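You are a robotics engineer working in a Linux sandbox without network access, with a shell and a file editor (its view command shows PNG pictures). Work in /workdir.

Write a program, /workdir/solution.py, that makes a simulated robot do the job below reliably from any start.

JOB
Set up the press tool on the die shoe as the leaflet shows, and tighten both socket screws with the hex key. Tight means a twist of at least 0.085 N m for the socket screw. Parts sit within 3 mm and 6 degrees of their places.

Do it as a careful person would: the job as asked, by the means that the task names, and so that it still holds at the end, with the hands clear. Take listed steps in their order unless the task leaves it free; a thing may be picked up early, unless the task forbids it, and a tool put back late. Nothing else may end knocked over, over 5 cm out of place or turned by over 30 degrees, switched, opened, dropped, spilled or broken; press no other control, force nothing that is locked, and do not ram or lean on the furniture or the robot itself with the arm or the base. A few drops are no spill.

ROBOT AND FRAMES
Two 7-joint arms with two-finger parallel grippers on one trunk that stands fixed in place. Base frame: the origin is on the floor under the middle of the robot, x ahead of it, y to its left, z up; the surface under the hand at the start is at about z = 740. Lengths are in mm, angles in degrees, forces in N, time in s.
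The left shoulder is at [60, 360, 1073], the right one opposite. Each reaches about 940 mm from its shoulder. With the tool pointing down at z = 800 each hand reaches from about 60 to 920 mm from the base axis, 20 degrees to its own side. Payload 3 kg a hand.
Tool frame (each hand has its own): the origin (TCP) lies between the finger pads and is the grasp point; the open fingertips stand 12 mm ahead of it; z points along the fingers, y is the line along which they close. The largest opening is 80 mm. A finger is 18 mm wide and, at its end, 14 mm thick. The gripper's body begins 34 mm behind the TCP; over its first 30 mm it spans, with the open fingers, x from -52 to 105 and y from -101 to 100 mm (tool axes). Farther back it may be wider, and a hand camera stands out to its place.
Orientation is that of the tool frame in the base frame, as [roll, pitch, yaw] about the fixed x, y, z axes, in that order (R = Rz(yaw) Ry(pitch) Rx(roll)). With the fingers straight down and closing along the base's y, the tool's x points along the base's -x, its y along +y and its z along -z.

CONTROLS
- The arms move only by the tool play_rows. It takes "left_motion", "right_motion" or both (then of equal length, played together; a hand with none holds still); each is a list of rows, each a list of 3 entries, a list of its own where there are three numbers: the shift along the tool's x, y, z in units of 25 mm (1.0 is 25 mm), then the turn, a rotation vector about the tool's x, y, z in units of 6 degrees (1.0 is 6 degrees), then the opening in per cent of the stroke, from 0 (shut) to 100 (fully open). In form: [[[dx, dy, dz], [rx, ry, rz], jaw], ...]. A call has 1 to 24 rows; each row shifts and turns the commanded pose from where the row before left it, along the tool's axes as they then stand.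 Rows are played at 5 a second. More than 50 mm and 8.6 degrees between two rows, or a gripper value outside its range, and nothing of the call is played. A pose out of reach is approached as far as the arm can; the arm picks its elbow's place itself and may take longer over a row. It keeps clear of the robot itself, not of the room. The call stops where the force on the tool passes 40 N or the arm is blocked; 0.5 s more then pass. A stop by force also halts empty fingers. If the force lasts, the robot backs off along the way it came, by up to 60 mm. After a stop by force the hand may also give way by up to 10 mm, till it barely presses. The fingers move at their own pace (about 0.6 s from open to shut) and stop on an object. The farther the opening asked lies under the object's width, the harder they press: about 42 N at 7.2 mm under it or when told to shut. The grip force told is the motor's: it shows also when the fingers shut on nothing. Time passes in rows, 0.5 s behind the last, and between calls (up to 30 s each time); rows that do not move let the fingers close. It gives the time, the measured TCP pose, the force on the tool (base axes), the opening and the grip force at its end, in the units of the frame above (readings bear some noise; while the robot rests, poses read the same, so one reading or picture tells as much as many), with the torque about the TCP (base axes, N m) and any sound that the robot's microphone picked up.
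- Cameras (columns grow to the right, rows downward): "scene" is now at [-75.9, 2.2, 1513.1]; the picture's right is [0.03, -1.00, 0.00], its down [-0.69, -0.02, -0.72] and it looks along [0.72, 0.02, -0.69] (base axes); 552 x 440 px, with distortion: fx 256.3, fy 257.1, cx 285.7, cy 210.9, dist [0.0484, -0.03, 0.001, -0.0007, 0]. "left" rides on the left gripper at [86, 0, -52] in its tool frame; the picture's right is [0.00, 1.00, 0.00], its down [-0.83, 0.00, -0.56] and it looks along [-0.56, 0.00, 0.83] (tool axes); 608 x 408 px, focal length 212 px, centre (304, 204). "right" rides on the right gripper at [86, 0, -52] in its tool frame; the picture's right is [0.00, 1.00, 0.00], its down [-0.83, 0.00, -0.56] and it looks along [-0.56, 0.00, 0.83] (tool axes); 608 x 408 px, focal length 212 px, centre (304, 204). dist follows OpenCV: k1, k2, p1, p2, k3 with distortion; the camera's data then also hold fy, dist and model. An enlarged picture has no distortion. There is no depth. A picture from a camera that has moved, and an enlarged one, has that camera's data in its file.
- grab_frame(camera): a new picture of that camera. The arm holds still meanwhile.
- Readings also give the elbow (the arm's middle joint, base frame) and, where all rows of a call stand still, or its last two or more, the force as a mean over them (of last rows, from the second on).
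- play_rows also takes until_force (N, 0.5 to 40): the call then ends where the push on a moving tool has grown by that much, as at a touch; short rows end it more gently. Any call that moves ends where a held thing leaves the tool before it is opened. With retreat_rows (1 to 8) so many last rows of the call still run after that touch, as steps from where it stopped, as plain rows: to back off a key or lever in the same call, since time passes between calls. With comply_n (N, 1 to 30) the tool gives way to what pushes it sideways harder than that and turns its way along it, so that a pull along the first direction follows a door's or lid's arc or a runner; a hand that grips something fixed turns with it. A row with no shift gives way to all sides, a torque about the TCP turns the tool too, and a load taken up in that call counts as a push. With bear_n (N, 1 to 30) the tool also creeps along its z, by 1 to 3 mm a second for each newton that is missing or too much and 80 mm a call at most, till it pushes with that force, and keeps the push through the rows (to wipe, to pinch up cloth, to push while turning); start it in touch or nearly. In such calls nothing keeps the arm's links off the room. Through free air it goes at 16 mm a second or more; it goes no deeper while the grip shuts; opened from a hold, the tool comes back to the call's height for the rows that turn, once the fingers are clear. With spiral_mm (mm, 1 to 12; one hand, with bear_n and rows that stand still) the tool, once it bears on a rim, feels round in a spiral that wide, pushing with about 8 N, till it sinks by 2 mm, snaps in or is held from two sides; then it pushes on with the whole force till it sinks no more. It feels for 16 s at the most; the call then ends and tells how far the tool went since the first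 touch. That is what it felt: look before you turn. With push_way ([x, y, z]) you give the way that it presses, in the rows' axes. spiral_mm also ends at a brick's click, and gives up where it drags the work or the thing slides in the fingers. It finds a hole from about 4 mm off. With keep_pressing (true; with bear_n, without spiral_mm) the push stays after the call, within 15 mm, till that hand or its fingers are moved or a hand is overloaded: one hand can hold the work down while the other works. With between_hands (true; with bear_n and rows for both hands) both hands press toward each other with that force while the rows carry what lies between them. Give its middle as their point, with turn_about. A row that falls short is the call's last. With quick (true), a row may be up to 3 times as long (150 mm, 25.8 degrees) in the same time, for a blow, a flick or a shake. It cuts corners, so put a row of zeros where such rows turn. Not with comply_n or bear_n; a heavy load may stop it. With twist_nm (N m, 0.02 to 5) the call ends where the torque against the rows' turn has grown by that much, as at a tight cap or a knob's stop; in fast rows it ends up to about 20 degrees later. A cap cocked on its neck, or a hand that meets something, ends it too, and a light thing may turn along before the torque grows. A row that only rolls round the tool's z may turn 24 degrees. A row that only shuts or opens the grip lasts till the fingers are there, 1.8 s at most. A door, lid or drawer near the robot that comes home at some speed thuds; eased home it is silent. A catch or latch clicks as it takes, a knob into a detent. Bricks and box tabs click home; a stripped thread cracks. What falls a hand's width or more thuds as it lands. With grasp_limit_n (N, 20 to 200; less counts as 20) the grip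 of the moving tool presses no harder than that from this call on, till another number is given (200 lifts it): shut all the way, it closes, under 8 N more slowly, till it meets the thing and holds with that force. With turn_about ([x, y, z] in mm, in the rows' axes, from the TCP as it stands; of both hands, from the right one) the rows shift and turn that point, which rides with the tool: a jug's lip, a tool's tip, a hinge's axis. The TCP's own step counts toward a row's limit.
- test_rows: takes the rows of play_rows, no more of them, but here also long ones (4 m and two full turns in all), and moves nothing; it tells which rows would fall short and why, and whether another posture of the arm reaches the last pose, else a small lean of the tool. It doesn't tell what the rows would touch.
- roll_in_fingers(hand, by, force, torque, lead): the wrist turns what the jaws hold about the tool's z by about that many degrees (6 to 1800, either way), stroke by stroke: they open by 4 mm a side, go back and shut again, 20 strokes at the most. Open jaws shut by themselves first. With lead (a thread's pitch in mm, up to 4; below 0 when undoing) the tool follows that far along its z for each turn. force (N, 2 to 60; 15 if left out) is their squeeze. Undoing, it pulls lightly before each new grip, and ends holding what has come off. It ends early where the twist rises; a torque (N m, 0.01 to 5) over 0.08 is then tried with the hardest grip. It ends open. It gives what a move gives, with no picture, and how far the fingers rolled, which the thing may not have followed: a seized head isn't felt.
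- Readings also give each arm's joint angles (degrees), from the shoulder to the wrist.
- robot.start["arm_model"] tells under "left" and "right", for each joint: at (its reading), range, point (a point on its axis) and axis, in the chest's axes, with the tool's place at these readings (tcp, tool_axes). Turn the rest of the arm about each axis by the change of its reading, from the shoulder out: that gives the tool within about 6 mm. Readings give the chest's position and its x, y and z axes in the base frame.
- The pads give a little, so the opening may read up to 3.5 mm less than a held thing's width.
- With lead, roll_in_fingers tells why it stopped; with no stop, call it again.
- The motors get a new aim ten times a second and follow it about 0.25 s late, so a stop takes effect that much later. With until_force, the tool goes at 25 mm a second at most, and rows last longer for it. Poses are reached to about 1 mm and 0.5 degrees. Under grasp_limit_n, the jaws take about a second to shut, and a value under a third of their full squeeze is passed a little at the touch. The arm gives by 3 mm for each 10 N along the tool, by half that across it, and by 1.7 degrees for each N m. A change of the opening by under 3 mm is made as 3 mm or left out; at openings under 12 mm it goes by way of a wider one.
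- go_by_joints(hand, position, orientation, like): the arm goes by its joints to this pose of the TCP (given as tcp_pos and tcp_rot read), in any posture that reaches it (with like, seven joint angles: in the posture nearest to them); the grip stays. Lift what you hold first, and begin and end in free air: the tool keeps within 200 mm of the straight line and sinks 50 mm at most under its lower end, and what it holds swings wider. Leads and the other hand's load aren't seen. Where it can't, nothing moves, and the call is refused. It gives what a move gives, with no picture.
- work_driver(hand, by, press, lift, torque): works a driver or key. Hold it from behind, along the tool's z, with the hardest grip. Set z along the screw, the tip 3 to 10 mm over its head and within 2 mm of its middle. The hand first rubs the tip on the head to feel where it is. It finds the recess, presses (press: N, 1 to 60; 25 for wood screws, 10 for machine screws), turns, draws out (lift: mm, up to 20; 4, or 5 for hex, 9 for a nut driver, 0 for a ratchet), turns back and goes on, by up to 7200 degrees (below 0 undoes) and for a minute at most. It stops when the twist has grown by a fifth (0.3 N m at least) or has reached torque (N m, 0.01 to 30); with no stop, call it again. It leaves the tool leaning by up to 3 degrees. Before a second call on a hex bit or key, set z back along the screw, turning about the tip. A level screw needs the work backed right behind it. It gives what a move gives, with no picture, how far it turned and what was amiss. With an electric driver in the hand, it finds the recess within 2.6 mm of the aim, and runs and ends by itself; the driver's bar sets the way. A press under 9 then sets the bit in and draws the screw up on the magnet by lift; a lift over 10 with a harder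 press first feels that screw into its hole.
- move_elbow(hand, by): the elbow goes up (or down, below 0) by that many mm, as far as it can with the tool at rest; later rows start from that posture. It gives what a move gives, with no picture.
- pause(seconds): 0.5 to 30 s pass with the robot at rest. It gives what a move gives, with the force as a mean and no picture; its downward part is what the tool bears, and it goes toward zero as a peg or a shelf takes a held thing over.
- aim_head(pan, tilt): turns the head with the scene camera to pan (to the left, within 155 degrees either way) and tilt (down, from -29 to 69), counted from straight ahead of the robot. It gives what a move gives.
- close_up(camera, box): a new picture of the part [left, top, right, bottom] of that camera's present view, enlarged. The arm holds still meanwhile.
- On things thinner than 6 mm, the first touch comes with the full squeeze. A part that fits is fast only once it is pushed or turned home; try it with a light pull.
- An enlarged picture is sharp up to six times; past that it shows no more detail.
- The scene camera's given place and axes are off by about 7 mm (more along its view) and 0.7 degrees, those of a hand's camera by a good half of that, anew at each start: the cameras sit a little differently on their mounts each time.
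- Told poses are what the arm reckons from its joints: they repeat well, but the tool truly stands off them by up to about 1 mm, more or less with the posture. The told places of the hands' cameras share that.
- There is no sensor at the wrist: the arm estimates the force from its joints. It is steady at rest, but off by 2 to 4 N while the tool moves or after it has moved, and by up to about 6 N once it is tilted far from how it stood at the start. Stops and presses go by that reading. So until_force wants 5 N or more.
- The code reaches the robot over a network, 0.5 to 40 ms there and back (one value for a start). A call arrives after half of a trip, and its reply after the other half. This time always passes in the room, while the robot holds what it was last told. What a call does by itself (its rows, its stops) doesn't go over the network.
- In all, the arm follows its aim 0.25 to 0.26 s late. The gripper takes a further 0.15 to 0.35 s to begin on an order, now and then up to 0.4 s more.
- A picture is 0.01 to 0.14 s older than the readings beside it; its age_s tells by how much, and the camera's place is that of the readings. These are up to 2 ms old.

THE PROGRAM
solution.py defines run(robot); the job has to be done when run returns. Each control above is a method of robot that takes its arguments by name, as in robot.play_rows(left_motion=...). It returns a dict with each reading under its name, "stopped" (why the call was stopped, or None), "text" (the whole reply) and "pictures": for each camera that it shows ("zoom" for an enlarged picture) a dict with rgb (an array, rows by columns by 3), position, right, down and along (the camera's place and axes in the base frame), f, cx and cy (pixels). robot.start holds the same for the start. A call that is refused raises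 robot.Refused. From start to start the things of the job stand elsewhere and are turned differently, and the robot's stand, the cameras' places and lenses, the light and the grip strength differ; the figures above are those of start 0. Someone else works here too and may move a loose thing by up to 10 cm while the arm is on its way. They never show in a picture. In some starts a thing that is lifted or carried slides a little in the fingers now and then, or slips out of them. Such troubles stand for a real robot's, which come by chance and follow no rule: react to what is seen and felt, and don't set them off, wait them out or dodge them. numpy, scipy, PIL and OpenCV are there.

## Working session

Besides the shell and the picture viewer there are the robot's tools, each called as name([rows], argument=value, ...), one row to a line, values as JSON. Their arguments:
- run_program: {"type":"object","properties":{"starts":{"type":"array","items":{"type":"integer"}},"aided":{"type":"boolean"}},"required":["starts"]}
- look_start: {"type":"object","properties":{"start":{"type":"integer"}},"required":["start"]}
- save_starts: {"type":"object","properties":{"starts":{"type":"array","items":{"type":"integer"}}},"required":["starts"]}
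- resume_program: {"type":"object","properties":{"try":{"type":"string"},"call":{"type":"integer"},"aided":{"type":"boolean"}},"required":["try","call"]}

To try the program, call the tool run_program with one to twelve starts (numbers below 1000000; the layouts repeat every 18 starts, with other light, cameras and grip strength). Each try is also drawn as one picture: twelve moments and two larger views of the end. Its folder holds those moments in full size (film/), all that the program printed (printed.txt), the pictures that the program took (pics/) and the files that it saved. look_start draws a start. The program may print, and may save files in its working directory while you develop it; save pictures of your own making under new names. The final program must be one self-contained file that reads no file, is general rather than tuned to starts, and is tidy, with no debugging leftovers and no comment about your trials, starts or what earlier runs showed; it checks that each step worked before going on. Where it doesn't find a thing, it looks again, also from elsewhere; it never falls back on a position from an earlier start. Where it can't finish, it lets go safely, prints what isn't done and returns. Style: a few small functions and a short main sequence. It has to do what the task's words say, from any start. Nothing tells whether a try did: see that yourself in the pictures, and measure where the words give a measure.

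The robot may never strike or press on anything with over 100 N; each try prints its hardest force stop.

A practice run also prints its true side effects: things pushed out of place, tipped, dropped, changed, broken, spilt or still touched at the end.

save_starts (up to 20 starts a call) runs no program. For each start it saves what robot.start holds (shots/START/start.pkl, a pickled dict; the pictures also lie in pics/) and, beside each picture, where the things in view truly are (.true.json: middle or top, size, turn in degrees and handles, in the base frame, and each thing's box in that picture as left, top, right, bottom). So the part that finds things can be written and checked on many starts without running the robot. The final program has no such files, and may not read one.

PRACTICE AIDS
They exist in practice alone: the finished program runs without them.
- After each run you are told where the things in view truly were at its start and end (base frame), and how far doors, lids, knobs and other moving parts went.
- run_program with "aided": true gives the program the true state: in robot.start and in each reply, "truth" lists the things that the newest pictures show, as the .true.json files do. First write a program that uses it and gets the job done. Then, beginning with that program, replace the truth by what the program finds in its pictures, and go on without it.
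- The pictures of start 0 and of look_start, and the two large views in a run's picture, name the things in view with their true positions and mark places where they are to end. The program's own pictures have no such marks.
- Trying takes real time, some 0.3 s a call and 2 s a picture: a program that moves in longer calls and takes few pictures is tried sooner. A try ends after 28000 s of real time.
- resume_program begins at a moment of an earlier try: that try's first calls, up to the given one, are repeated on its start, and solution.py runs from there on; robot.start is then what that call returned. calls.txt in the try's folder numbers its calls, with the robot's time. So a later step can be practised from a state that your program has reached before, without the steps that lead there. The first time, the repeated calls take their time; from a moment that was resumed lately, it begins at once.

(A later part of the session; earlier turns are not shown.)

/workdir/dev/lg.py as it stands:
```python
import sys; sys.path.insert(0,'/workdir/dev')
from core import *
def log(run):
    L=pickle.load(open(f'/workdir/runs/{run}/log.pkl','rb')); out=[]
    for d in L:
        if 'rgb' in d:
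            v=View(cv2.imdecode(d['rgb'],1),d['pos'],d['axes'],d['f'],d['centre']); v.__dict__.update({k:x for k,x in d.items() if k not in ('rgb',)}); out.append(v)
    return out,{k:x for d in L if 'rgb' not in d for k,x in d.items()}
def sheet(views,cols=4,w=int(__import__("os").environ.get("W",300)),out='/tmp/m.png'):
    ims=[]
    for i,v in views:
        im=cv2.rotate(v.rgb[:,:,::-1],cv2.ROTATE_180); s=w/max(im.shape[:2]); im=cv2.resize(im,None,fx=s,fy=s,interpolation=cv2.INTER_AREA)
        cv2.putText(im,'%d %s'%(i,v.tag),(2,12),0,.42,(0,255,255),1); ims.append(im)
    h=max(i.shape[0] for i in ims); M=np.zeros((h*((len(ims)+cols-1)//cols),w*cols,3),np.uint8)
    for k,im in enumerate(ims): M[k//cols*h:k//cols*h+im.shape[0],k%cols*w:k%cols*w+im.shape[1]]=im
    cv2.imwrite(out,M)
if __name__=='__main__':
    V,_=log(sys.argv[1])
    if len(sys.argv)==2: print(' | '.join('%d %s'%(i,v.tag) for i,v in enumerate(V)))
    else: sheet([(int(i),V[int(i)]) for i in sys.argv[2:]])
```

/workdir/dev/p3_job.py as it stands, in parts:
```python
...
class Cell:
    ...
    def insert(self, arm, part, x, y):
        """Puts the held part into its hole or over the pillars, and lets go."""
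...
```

```bash
cd /workdir; grep -v ' q ' runs/037_start7/log.txt | cut -c1-140; python3 dev/lg.py 037_start7; W=450 python3 dev/lg.py 037_start7 2 3 4 5
```

```text
   526 inspect [ 661.4  -202.45  770.78    0.     90.  ] [('small punch', [661.4, -203.0, 770.7, 0.0, 90.0], 0.48)]
   526 grasp right [ 661.43 -203.01  800.68] 90 27.0
   534 TRUE in hand small punch [-0.1 -0.3 29.5] 1 w 11.7
   536 TRUE in hand small punch [-0.2  0.1 29.8] 0 w 11.7
   536 slide 0.18 -1.0 0.26 0.26
   536 hole [ 0.18  0.65 -0.3 ] 0.69
AIM [738.3832900913801, 47.123485697628496, 823.0962554152824] [-0.0, 0.0, 55.91729116172924]
tap 0 0 [ 0.71 -0.02  2.69] [-0.38 -0.03 -3.81] IN [2.4, -2.2, 2.1]
tap 0.5 0 [ 0.61 -1.12  3.49] [-0.27  0.37 -3.61] IN [1.1, -0.2, 3.4]
tap -0.5 0 [-0.28  0.96  2.59] [-0.49  0.08 -4.21] IN [0.5, -1.9, 3.7]
tap 1 0 [ 1.01 -0.32  3.29] [ 1.21 -0.12 -0.21]  [1.2, -1.2, 3.3]
tap -1 0 [-0.39 -0.42  3.69] [-1.29  0.18 -4.51] IN [3.4, -1.2, 3.8]
tap 0 0.5 [0.41 0.18 3.59] [-0.39  1.47 -0.91]  [0.1, -1.8, 1.4]
tap 0.5 0.5 [0.33 0.17 2.99] [-0.18  0.48 -4.11] IN [1.5, -0.4, 1.4]
tap -0.5 0.5 [0.02 0.58 3.69] [-0.59  0.68 -4.21] IN [0.3, -2.1, 0.1]
tap 1 0.5 [1.21 0.58 3.69] [ 1.31  0.68 -0.21]  [2.1, -1.5, 0.9]
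tap -1 0.5 [-1.19  0.18  2.79] [-0.29  0.17 -3.61] IN [1.4, -1.3, 2.4]
tap 0 -0.5 [-0.07 -0.13  2.59] [-0.19 -1.02 -4.41] IN [2.3, -1.8, 1.1]
tap 0.5 -0.5 [ 0.41 -0.62  3.29] [ 0.23 -0.72 -4.61] IN [1.6, -1.0, 2.4]
tap -0.5 -0.5 [ 0.11 -0.23  3.99] [-0.29 -0.62 -4.71] IN [0.4, -1.2, 3.1]
tap 1 -0.5 [ 1.01 -0.32  2.29] [ 1.21 -0.32 -0.41]  [0.7, -0.8, 3.7]
tap -1 -0.5 [-1.39 -0.62  2.39] [-0.49 -0.82 -3.71] IN [1.9, -1.0, 2.1]
tap 0 1 [0.31 1.18 3.49] [ 0.51  1.38 -0.31]  [1.9, -0.8, 3.5]
tap 0.5 1 [0.22 1.26 3.09] [ 1.01  0.98 -0.51]  [0.7, -1.5, 1.8]
tap -0.5 1 [-0.29  1.18  2.89] [-0.39  1.87 -0.51]  [-0.2, -2.4, 5.6]
tap 1 1 [1.11 1.48 2.19] [ 1.11  1.58 -0.61]  [0.6, -0.8, 5.8]
tap -1 1 [-1.09  1.08  3.69] [-0.48  0.28 -4.11] IN [2.7, -3.1, 3.1]
tap 0 -1 [ 0.01 -1.52  3.89] [ 0.42 -0.72 -0.91]  [1.4, -0.5, 1.2]
tap 0.5 -1 [ 0.51 -1.02  3.09] [-0.38 -0.54 -5.01] IN [0.8, -0.9, 1.7]
tap -0.5 -1 [-0.48 -1.32  2.79] [-0.48 -1.02 -3.81] IN [0.4, -0.7, 1.4]
tap 1 -1 [ 1.92 -1.22  3.29] [ 1.11 -1.32 -0.31]  [1.1, -0.7, 1.9]
tap -1 -1 [-0.59 -1.22  2.29] [-0.98 -1.03 -4.21] IN [0.6, -1.5, 0.4]
   638 TRUE in hand small punch [-0.8 -0.  29.7] 1 w 11.7
   640 TRUE in hand small punch [-0.9 -0.2 29.7] 1 w 11.7
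   640 slide -0.60 -1.0 0.23 0.23
   640 hole [-1.18  1.09 -0.44] 0.56
END 640 1093.5 {'play_rows': 228, 'close_up': 3} 1030
0 523 inspect | 1 526 inspect | 2 534 sight | 3 536 sight | 4 638 sight | 5 640 sight
```

View /tmp/m.png

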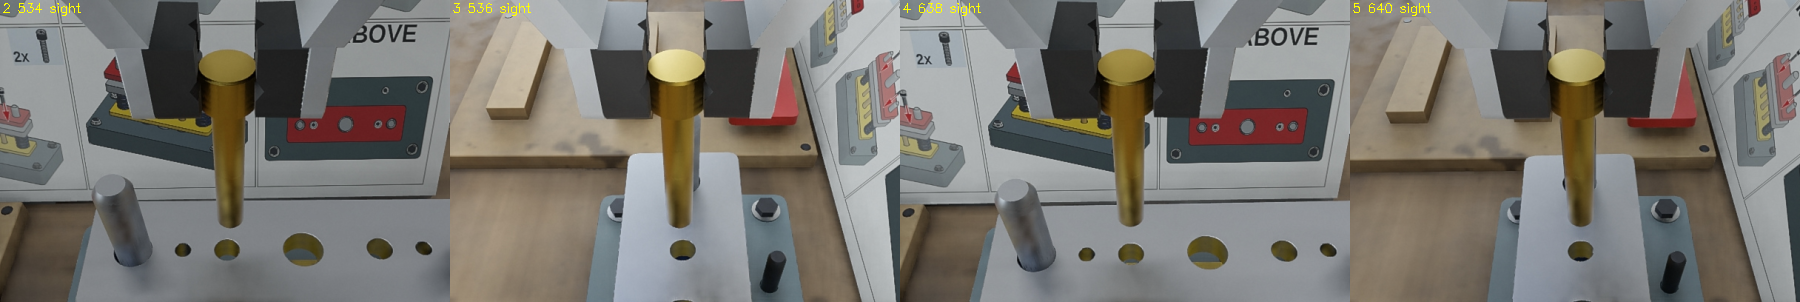

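```bash
cd /workdir; python3 dev/lg.py 036_start2 | tr '|' '\n' | awk '$2>=283 && $2<=316' | tr '\n' '|'
```

```text
 66 283 survey | 67 285 survey | 68 287 survey | 69 289 inspect | 70 292 inspect | 71 301 placed | 72 303 placed | 73 305 survey | 74 307 survey | 75 309 survey | 76 311 survey | 77 313 inspect | 78 316 inspect |
```

```bash
cd /workdir; W=600 python3 - <<'E'
import sys; sys.path.insert(0,'dev')
import lg
V,_=lg.log('036_start2'); lg.sheet([(i,V[i]) for i in (67,74,75,78)],cols=2,w=600)
E
```

```text
(no output)
```

View /tmp/m.png

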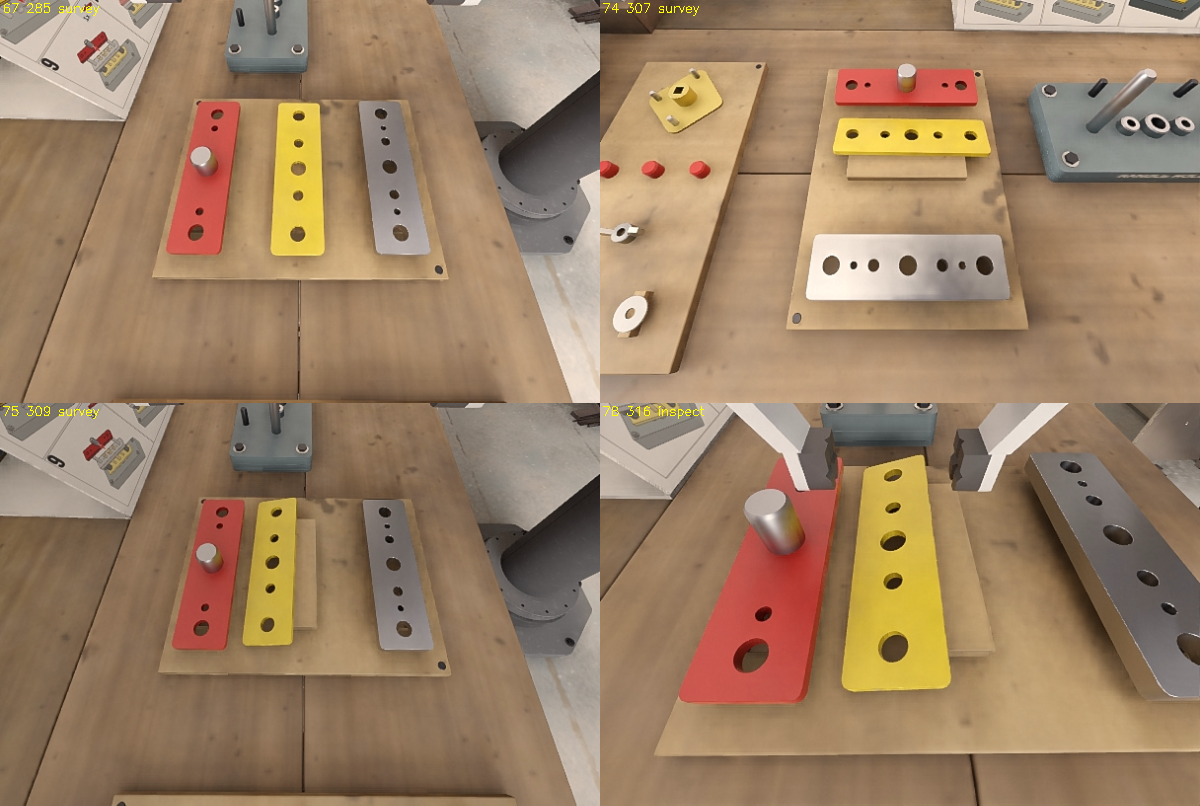

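```bash
cd /workdir && ls dev && cat dev/p1_eye.py
```

```text
a1.py
base.py
core.py
det.py
det2.py
ev1.py
eye.py
ld.py
lg.py
mk.sh
mont.py
obs.pkl
off.py
p1_eye.py
p2_arm.py
p3_job.py
plot.py
prof.py
sv.py
t0.py
t1.py
t10.py
t11.py
t12.py
t13.py
t14.py
t15.py
t16.py
t2.py
t3.py
t4.py
t5.py
t6.py
t7.py
t8.py
t9.py
vis.py
wrap.py
"""Sets up the press tool on the die shoe in the leaflet's order and tightens its screws with the hex key.

Lengths are in mm, angles in degrees. A pose is (x, y, z of a thing's middle, yaw, pitch of its long axis).
"""
from collections import namedtuple

import cv2
import numpy as np
from scipy import ndimage
from scipy.optimize import least_squares
from scipy.spatial.transform import Rotation

UP = np.array([0., 0., 1.])
BENCH = 740.
BOARD, SHOE_TOP = BENCH + 26, BENCH + 28    # the tops of the parts board and of the die shoe
CLEAR = BENCH + 142                         # with the TCP this high, the hand passes over everything
SOCKET = 4.6                                # how deep the key goes into a screw head
SURE = .28                                  # the least score of a thing that is really there
# Colours against the picture's median: log red/green, log blue/green, log green.
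TINTS = {'wood': (0, 0, 0), 'shade': (0, 0, -.5), 'steel': (-.13, .23, .1), 'black': (-.1, .2, -1.1),
         'blue': (-.41, .58, -.2), 'gold': (0, -.55, .25), 'orange': (.25, -.32, 0), 'red': (.69, .15, -.55)}


class Trouble(Exception):
    """A step went wrong and can be tried again."""


class Failure(Exception):
    """The job can't be finished."""


def turn(vector):
    return Rotation.from_rotvec(vector, degrees=True).as_matrix()


def down(yaw=0., tilt=0.):
    """The tool's axes with the fingers down and the camera toward -x, tilted camera down, then yawed."""
    return turn([0, 0, yaw]) @ turn([0, -tilt, 0]) @ np.diag([-1., 1., -1.])


def axis_of(pose):
    yaw, pitch = np.radians(pose[..., 3]), np.radians(pose[..., 4])
    return np.stack([np.cos(pitch) * np.cos(yaw), np.cos(pitch) * np.sin(yaw), np.sin(pitch)], -1)


# ---- Outlines: rows of edge point (along, across, facing), its tangent, and the end from which it shows (0: any)

Shape = namedtuple('Shape', 'length width height round grain edges')


def columns(*values):
    return np.stack(np.broadcast_arrays(*values), 1).astype(np.float32)


def circle(radius):
    angles = np.linspace(0, 2 * np.pi, int(2 * radius) * 2 + 4, endpoint=False) + .1
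    return radius * np.cos(angles), radius * np.sin(angles), -np.sin(angles), np.cos(angles)


def turned(profile, bore=0):
    """A round part from its profile of (depth under the top, radius)."""
    length, edges = profile[-1][0], []
    for (d0, r0), (d1, r1) in zip(profile, profile[1:]):
        depths = np.arange(d0 + .75, d1, max(1.5, length / 40))
        radii = np.interp(depths, [d0, d1], [r0, r1])
        edges += [columns(length / 2 - depths, side * radii, 0, 1, side * (r0 - r1) / (d1 - d0), 0, 0)
                  for side in (-1, 1) if d1 - d0 > 1.5]
    rims = {depth: max(r for d, r in profile if d == depth) for depth, _ in profile}
    for depth, radius, outer in [(d, r, True) for d, r in rims.items()] + [(0, bore, False), (length, bore, False)]:
        y, z, ty, tz = circle(radius)
        rim = columns(length / 2 - depth, y, z, 0, ty, tz, np.where((z > 0) & outer, 0, 1 if depth < 2 else -1))
        edges.append(rim[(radius > 0) & ((z > 0) | (depth < 2) | (depth == length))])
    return Shape(length, 2 * max(rims.values()), length, True, 1.4, np.vstack(edges))


def lines(*ends):
    """Straight edges, each given as its two ends and the end of the thing from which it shows."""
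    return np.vstack([columns(*np.linspace(a, b, max(14, int(np.ptp([a, b], axis=0).max() / 6))).T, *np.subtract(b, a) / np.linalg.norm(np.subtract(b, a)), end) for a, b, end in ends])


def plate(length, width, height, holes):
    """The top face of a plate with holes at (along, across, radius)."""
    x, y, z = length / 2, width / 2, height / 2
    edges = [lines(((5 - x, s * y, z), (x - 5, s * y, z), 0), ((s * x, 5 - y, z), (s * x, y - 5, z), 0)) for s in (-1, 1)]
    for along, across, radius in holes:
        x, y, tx, ty = circle(radius)
        edges.append(columns(along + x, across + y, z, tx, ty, 0, 0))
    return Shape(length, width, height, False, 3., np.vstack(edges))


def ring(radius):
    """The rim of a hole."""
    x, y, tx, ty = circle(2 * radius)
    return Shape(2 * radius, 2 * radius, 0, False, .7, columns(x / 2, y / 2, 0, tx, ty, 0, 0))


def above(shape, depth):
    """What shows of an upright round part that stands so deep in a hole."""
    return shape._replace(edges=shape.edges[shape.edges[:, 0] > depth - shape.length / 2])


# ---- Seeing

class View:
    """A picture with its camera."""

    def __init__(self, rgb, pos, axes, f, centre):
        self.rgb, self.pos, self.axes, self.f, self.centre, self.cache = rgb, pos, axes, f, np.array(centre), {}

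    def project(self, points):
        q = (np.asarray(points) - self.pos) @ self.axes
        return self.centre + self.f * q[..., :2] / np.maximum(q[..., 2:], 1.)

    def edges(self, shrink):
        """Each pixel's edge direction as a doubled angle, weighted by how clear the edge is, and a layer of ones."""
        if shrink not in self.cache:
            image = np.log(self.rgb + 20., dtype=np.float32)
            image = cv2.resize(image, None, fx=1 / shrink, fy=1 / shrink, interpolation=cv2.INTER_AREA)
            image = cv2.GaussianBlur(image, (0, 0), .8)
            slope = (cv2.Sobel(image, -1, 1, 0) + 1j * cv2.Sobel(image, -1, 0, 1)) / 8
            field = (slope ** 2).sum(2) / (ndimage.maximum_filter((abs(slope) ** 2).sum(2), 3) + FLOOR ** 2)
            self.cache[shrink] = np.dstack([field.real, field.imag, np.ones(field.shape)]).astype(np.float32)
        return self.cache[shrink]

    def mask(self, tints):
        """The pixels that have one of the tints, and a layer of ones."""
        if 'labels' not in self.cache:
            image = (cv2.GaussianBlur(self.rgb, (0, 0), .8) + 8.) / (np.median(self.rgb, (0, 1)) + 8.)
            red, green, blue = np.log(image, dtype=np.float32).transpose(2, 0, 1)
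            gaps = [(red - green - r) ** 2 + (blue - green - b) ** 2 + .09 * (green - g) ** 2 for r, b, g in TINTS.values()]
            self.cache['labels'] = np.argmin(gaps, 0)
        mask = np.isin(self.cache['labels'], [list(TINTS).index(tint) for tint in tints.split()])
        return np.dstack([mask, np.ones(mask.shape)]).astype(np.float32)

FLOOR = .04

def lookup(image, pixels):
    return cv2.remap(image, (pixels - .5).astype(np.float32), None, cv2.INTER_LINEAR)


def score(views, shape, poses, grain):
    """How well the outline lies on the pictures' edges at each of the poses, from 0 to 1."""
    if len(poses) > 2000:
        return np.concatenate([score(views, shape, poses[i:i + 2000], grain) for i in range(0, len(poses), 2000)])
    total = seen = wanted = 0
    along, edges = axis_of(poses), shape.edges[::int(np.ceil(grain))]
    for view in views:
        eye = view.pos - poses[:, :3]
        across = np.cross(eye if shape.round else UP, along)
        across /= np.linalg.norm(across, axis=1, keepdims=True) + 1e-9
        frame = (np.stack([along, across, np.cross(along, across)], 1) @ view.axes).astype(np.float32)
        points = edges[:, :3] @ frame - (eye @ view.axes).astype(np.float32)[:, None]
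        tangents = edges[:, 3:6] @ frame
        rays = points[..., :2] / np.maximum(points[..., 2:], 1)
        tx, ty = (tangents[..., i] - rays[..., i] * tangents[..., 2] for i in (0, 1))
        shrink = 2 ** max(0, round(2 * np.log2(grain * view.f / np.linalg.norm(eye, axis=1).mean())) / 2)
        field = lookup(view.edges(shrink), (rays * view.f + view.centre) / shrink)
        match = (field[..., 0] * (ty * ty - tx * tx) - field[..., 1] * 2 * tx * ty) / (tx * tx + ty * ty + 1e-9)
        shown = edges[:, 6] * (eye * along).sum(1, keepdims=True) >= 0
        total, seen, wanted = total + (match * shown).sum(1), seen + (field[..., 2] * shown).sum(1), wanted + shown.sum(1)
    return total / np.maximum(seen, .6 * wanted)


def fit(views, shape, guess, spans, fine=.15):
    """The best pose within the spans round a guess, searched from coarse to fine, and its score."""
    random = np.random.default_rng(0)
    spans = np.array(spans, float)
    per_mm = np.r_[1, 1, 1, [115 / shape.length] * 2] * (spans > 0)
    count = int(np.clip(np.prod(2 * spans[spans > 0] / per_mm[spans > 0] / shape.grain + 1), 200, 100000))
    poses = guess + random.uniform(-1, 1, (count, 5)) * spans
    for step in np.geomspace(shape.grain, fine / 4, 10):
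        scores = score(views, shape, poses, max(step, fine))
        best = poses[np.argsort(-scores)[:12]]
        poses = np.vstack([best, np.repeat(best, 4 * np.count_nonzero(spans), 0)])
        poses[12:] += random.normal(0, .7 * step, poses[12:].shape) * per_mm
    return best[0], scores.max()


def fit_lying(views, shape, guess, spans, fine=.15):
    """As fit, either end up. The score also asks for both sides and the ends, which a mere straight edge lacks."""
    pose, match = max((fit(views, shape, guess + [0, 0, 0, flip, 0], spans, fine) for flip in (0, 180)), key=lambda r: r[1])
    if not shape.round:
        return pose, match
    side = np.sign(shape.edges[:, 1]) * shape.edges[:, 3]
    return pose, .6 * (match + min(score(views, shape._replace(edges=shape.edges[side == s]), pose[None], 2 * fine)[0] for s in (-1, 0, 1)))


def tinted(views, tints, points):
    """The share of the views that show one of the tints at each point of a grid."""
    hits = sum(lookup(view.mask(tints), view.project(points)) for view in views)
    return hits[..., 0] / np.maximum(hits[..., 1], 2)


def search(views, tints, shape, centre, half, floors, pitch, count):
    """The best few poses, with their scores, at the places round a centre that have about the right colour."""
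    step, places = shape.grain, []
    rise = (shape.width if shape.round and not pitch else shape.height) / 2
    for floor in floors:
        grid = np.dstack(np.meshgrid(*(np.arange(c - h, c + h, step) for c, h in zip(centre[:2], half)), floor + 2 * rise))
        places.append(grid[ndimage.gaussian_filter(tinted(views, tints, grid), shape.width / step / 4) > SHARE] - rise * UP)
    places = np.vstack(places)
    yaws = [0] if pitch else np.arange(0, 180, step * 115 / shape.length)
    poses = np.vstack([columns(*places.T, yaw, pitch) for yaw in yaws])
    scores, found = score(views, shape, poses, step) if len(poses) else [], []
    while len(found) < count and len(poses):
        guess = poses[scores.argmax()]
        found.append((fit if pitch else fit_lying)(views, shape, guess, [2, 2, 1.5 * step, 0 if pitch else 3, 0], .4))
        apart = np.linalg.norm(poses[:, :2] - guess[:2], axis=1) > max(shape.width, 0 if pitch else shape.length / 2)
        poses, scores = poses[apart], scores[apart]
    return found

SHARE = .12

# ---- The parts. hold: how much of the top the fingers take; sunk: how deep it stands in its holder; mouth and foot:
# the heights over the shoe where its foot meets its guide and where it ends; hole: that guide's radius

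class Part(namedtuple('Part', 'name tints shape hold sunk mouth foot hole')):
    __eq__, __hash__ = object.__eq__, object.__hash__


SMALL_BUTTON = Part('small die button', 'steel black', turned([(0, 7.3), (1.25, 8.5), (24, 8.5)], 4.1), 7.5, 0, 0, -14, 8.7)
LARGE_BUTTON = Part('large die button', 'steel black', turned([(0, 9.8), (1.25, 11), (24, 11)], 6.6), 7.5, 0, 0, -14, 11.2)
PIN = Part('gauge pin', 'black', turned([(0, 3), (2, 4), (38, 4)]), 12, 21, 0, -14, 4.2)
PILLAR = Part('guide pillar', 'steel', turned([(0, 4.2), (3.3, 6), (110, 6)]), 18, 21, 0, -23, 6.15)
SPRING = Part('die spring', 'blue', turned([(0, 10.5), (29.7, 10.5)], 7.4), 9, 0, 87, 15, 0)
SMALL_PUNCH = Part('small punch', 'gold', turned([(0, 6.5), (9, 6.5), (9, 4), (52, 4)]), 8, 21, 55.4, 12.4, 4.3)
LARGE_PUNCH = Part('large punch', 'gold', turned([(0, 9), (9, 9), (9, 6.3), (52, 6.3)]), 8, 21, 55.4, 12.4, 6.8)
SCREW = Part('socket screw', 'black', turned([(0, 4.85), (6, 4.85), (6, 3), (30, 3)], 2.7), 7, 15, 71, 54.5, 3.3)
GUIDE_HOLES = [(58, 0, 6.8), (-58, 0, 6.8)]
PUNCH_HOLES = [(26, 0, 4.3), (0, 0, 6.8), (-26, 0, 4.3)]
STRIPPER = Part('stripper plate', 'gold', plate(148, 44, 5, GUIDE_HOLES + PUNCH_HOLES), 7, 0, 87, 10, 0)
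PUNCH_PLATE = Part('punch plate', 'steel', plate(148, 44, 10, GUIDE_HOLES + PUNCH_HOLES + [(41, 0, 2.7), (-41, 0, 2.7)]), 12, 0, 87, 45.4, 0)
SHANK_PLATE = Part('shank plate', 'red', plate(148, 44, 7, GUIDE_HOLES + [(41, 0, 3.3), (-41, 0, 3.3)]), 9, 0, 87, 64.4, 0)
PLATES = STRIPPER, PUNCH_PLATE, SHANK_PLATE
HANDLE = Part('hex key', 'orange gold', Shape(70, 16, 16, False, 1.4, np.vstack([lines(
    ((-28, 8 * s, 5.5), (28, 8 * s, 5.5), 0), ((-33.7 * s, -4, 7.75), (-33.7 * s, 4, 7.75), s),
    ((34.5 * s, -4, -7), (34.5 * s, 4, -7), s)) for s in (-1, 1)])), 17, 0, 0, 0, 0)
# The held key from its tip: the end of the shaft, and the far edge of the handle, which tells how low it hangs.
KEY_TIP = Shape(95, 5.8, 95, True, .6, np.vstack([lines(
    ((0, 0, 1.3), (0, 1.3 * s, 1.3), 0), ((0, 1.5 * s, 0), (2, 2.85 * s, 0), 0), ((2, 2.85 * s, 0), (12, 2.85 * s, 0), 0),
    ((102.75, 0, -33.7), (102.75, 4 * s, -33.7), 0)) for s in (-1, 1)]))
SHOE_HOLES = np.array([(58, 0, 6.15), (26, 0, 8.7), (0, 0, 11.2), (-26, 0, 8.7), (-58, 0, 6.15), (45, -40, 4.2), (-45, -40, 4.2)])
SHOE = plate(200, 120, 0, SHOE_HOLES)
PLAN = [(SMALL_BUTTON, 0, 26), (SMALL_BUTTON, 0, -26), (LARGE_BUTTON, 0, 0), (PIN, 40, 45), (PIN, 40, -45),
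        (PILLAR, 0, 58), (PILLAR, 0, -58), (STRIPPER, 0, 0), (SPRING, 0, 58), (SPRING, 0, -58), (PUNCH_PLATE, 0, 0),
        (SMALL_PUNCH, 0, 26), (SMALL_PUNCH, 0, -26), (LARGE_PUNCH, 0, 0), (SHANK_PLATE, 0, 0), (SCREW, 0, 41), (SCREW, 0, -41)]
```

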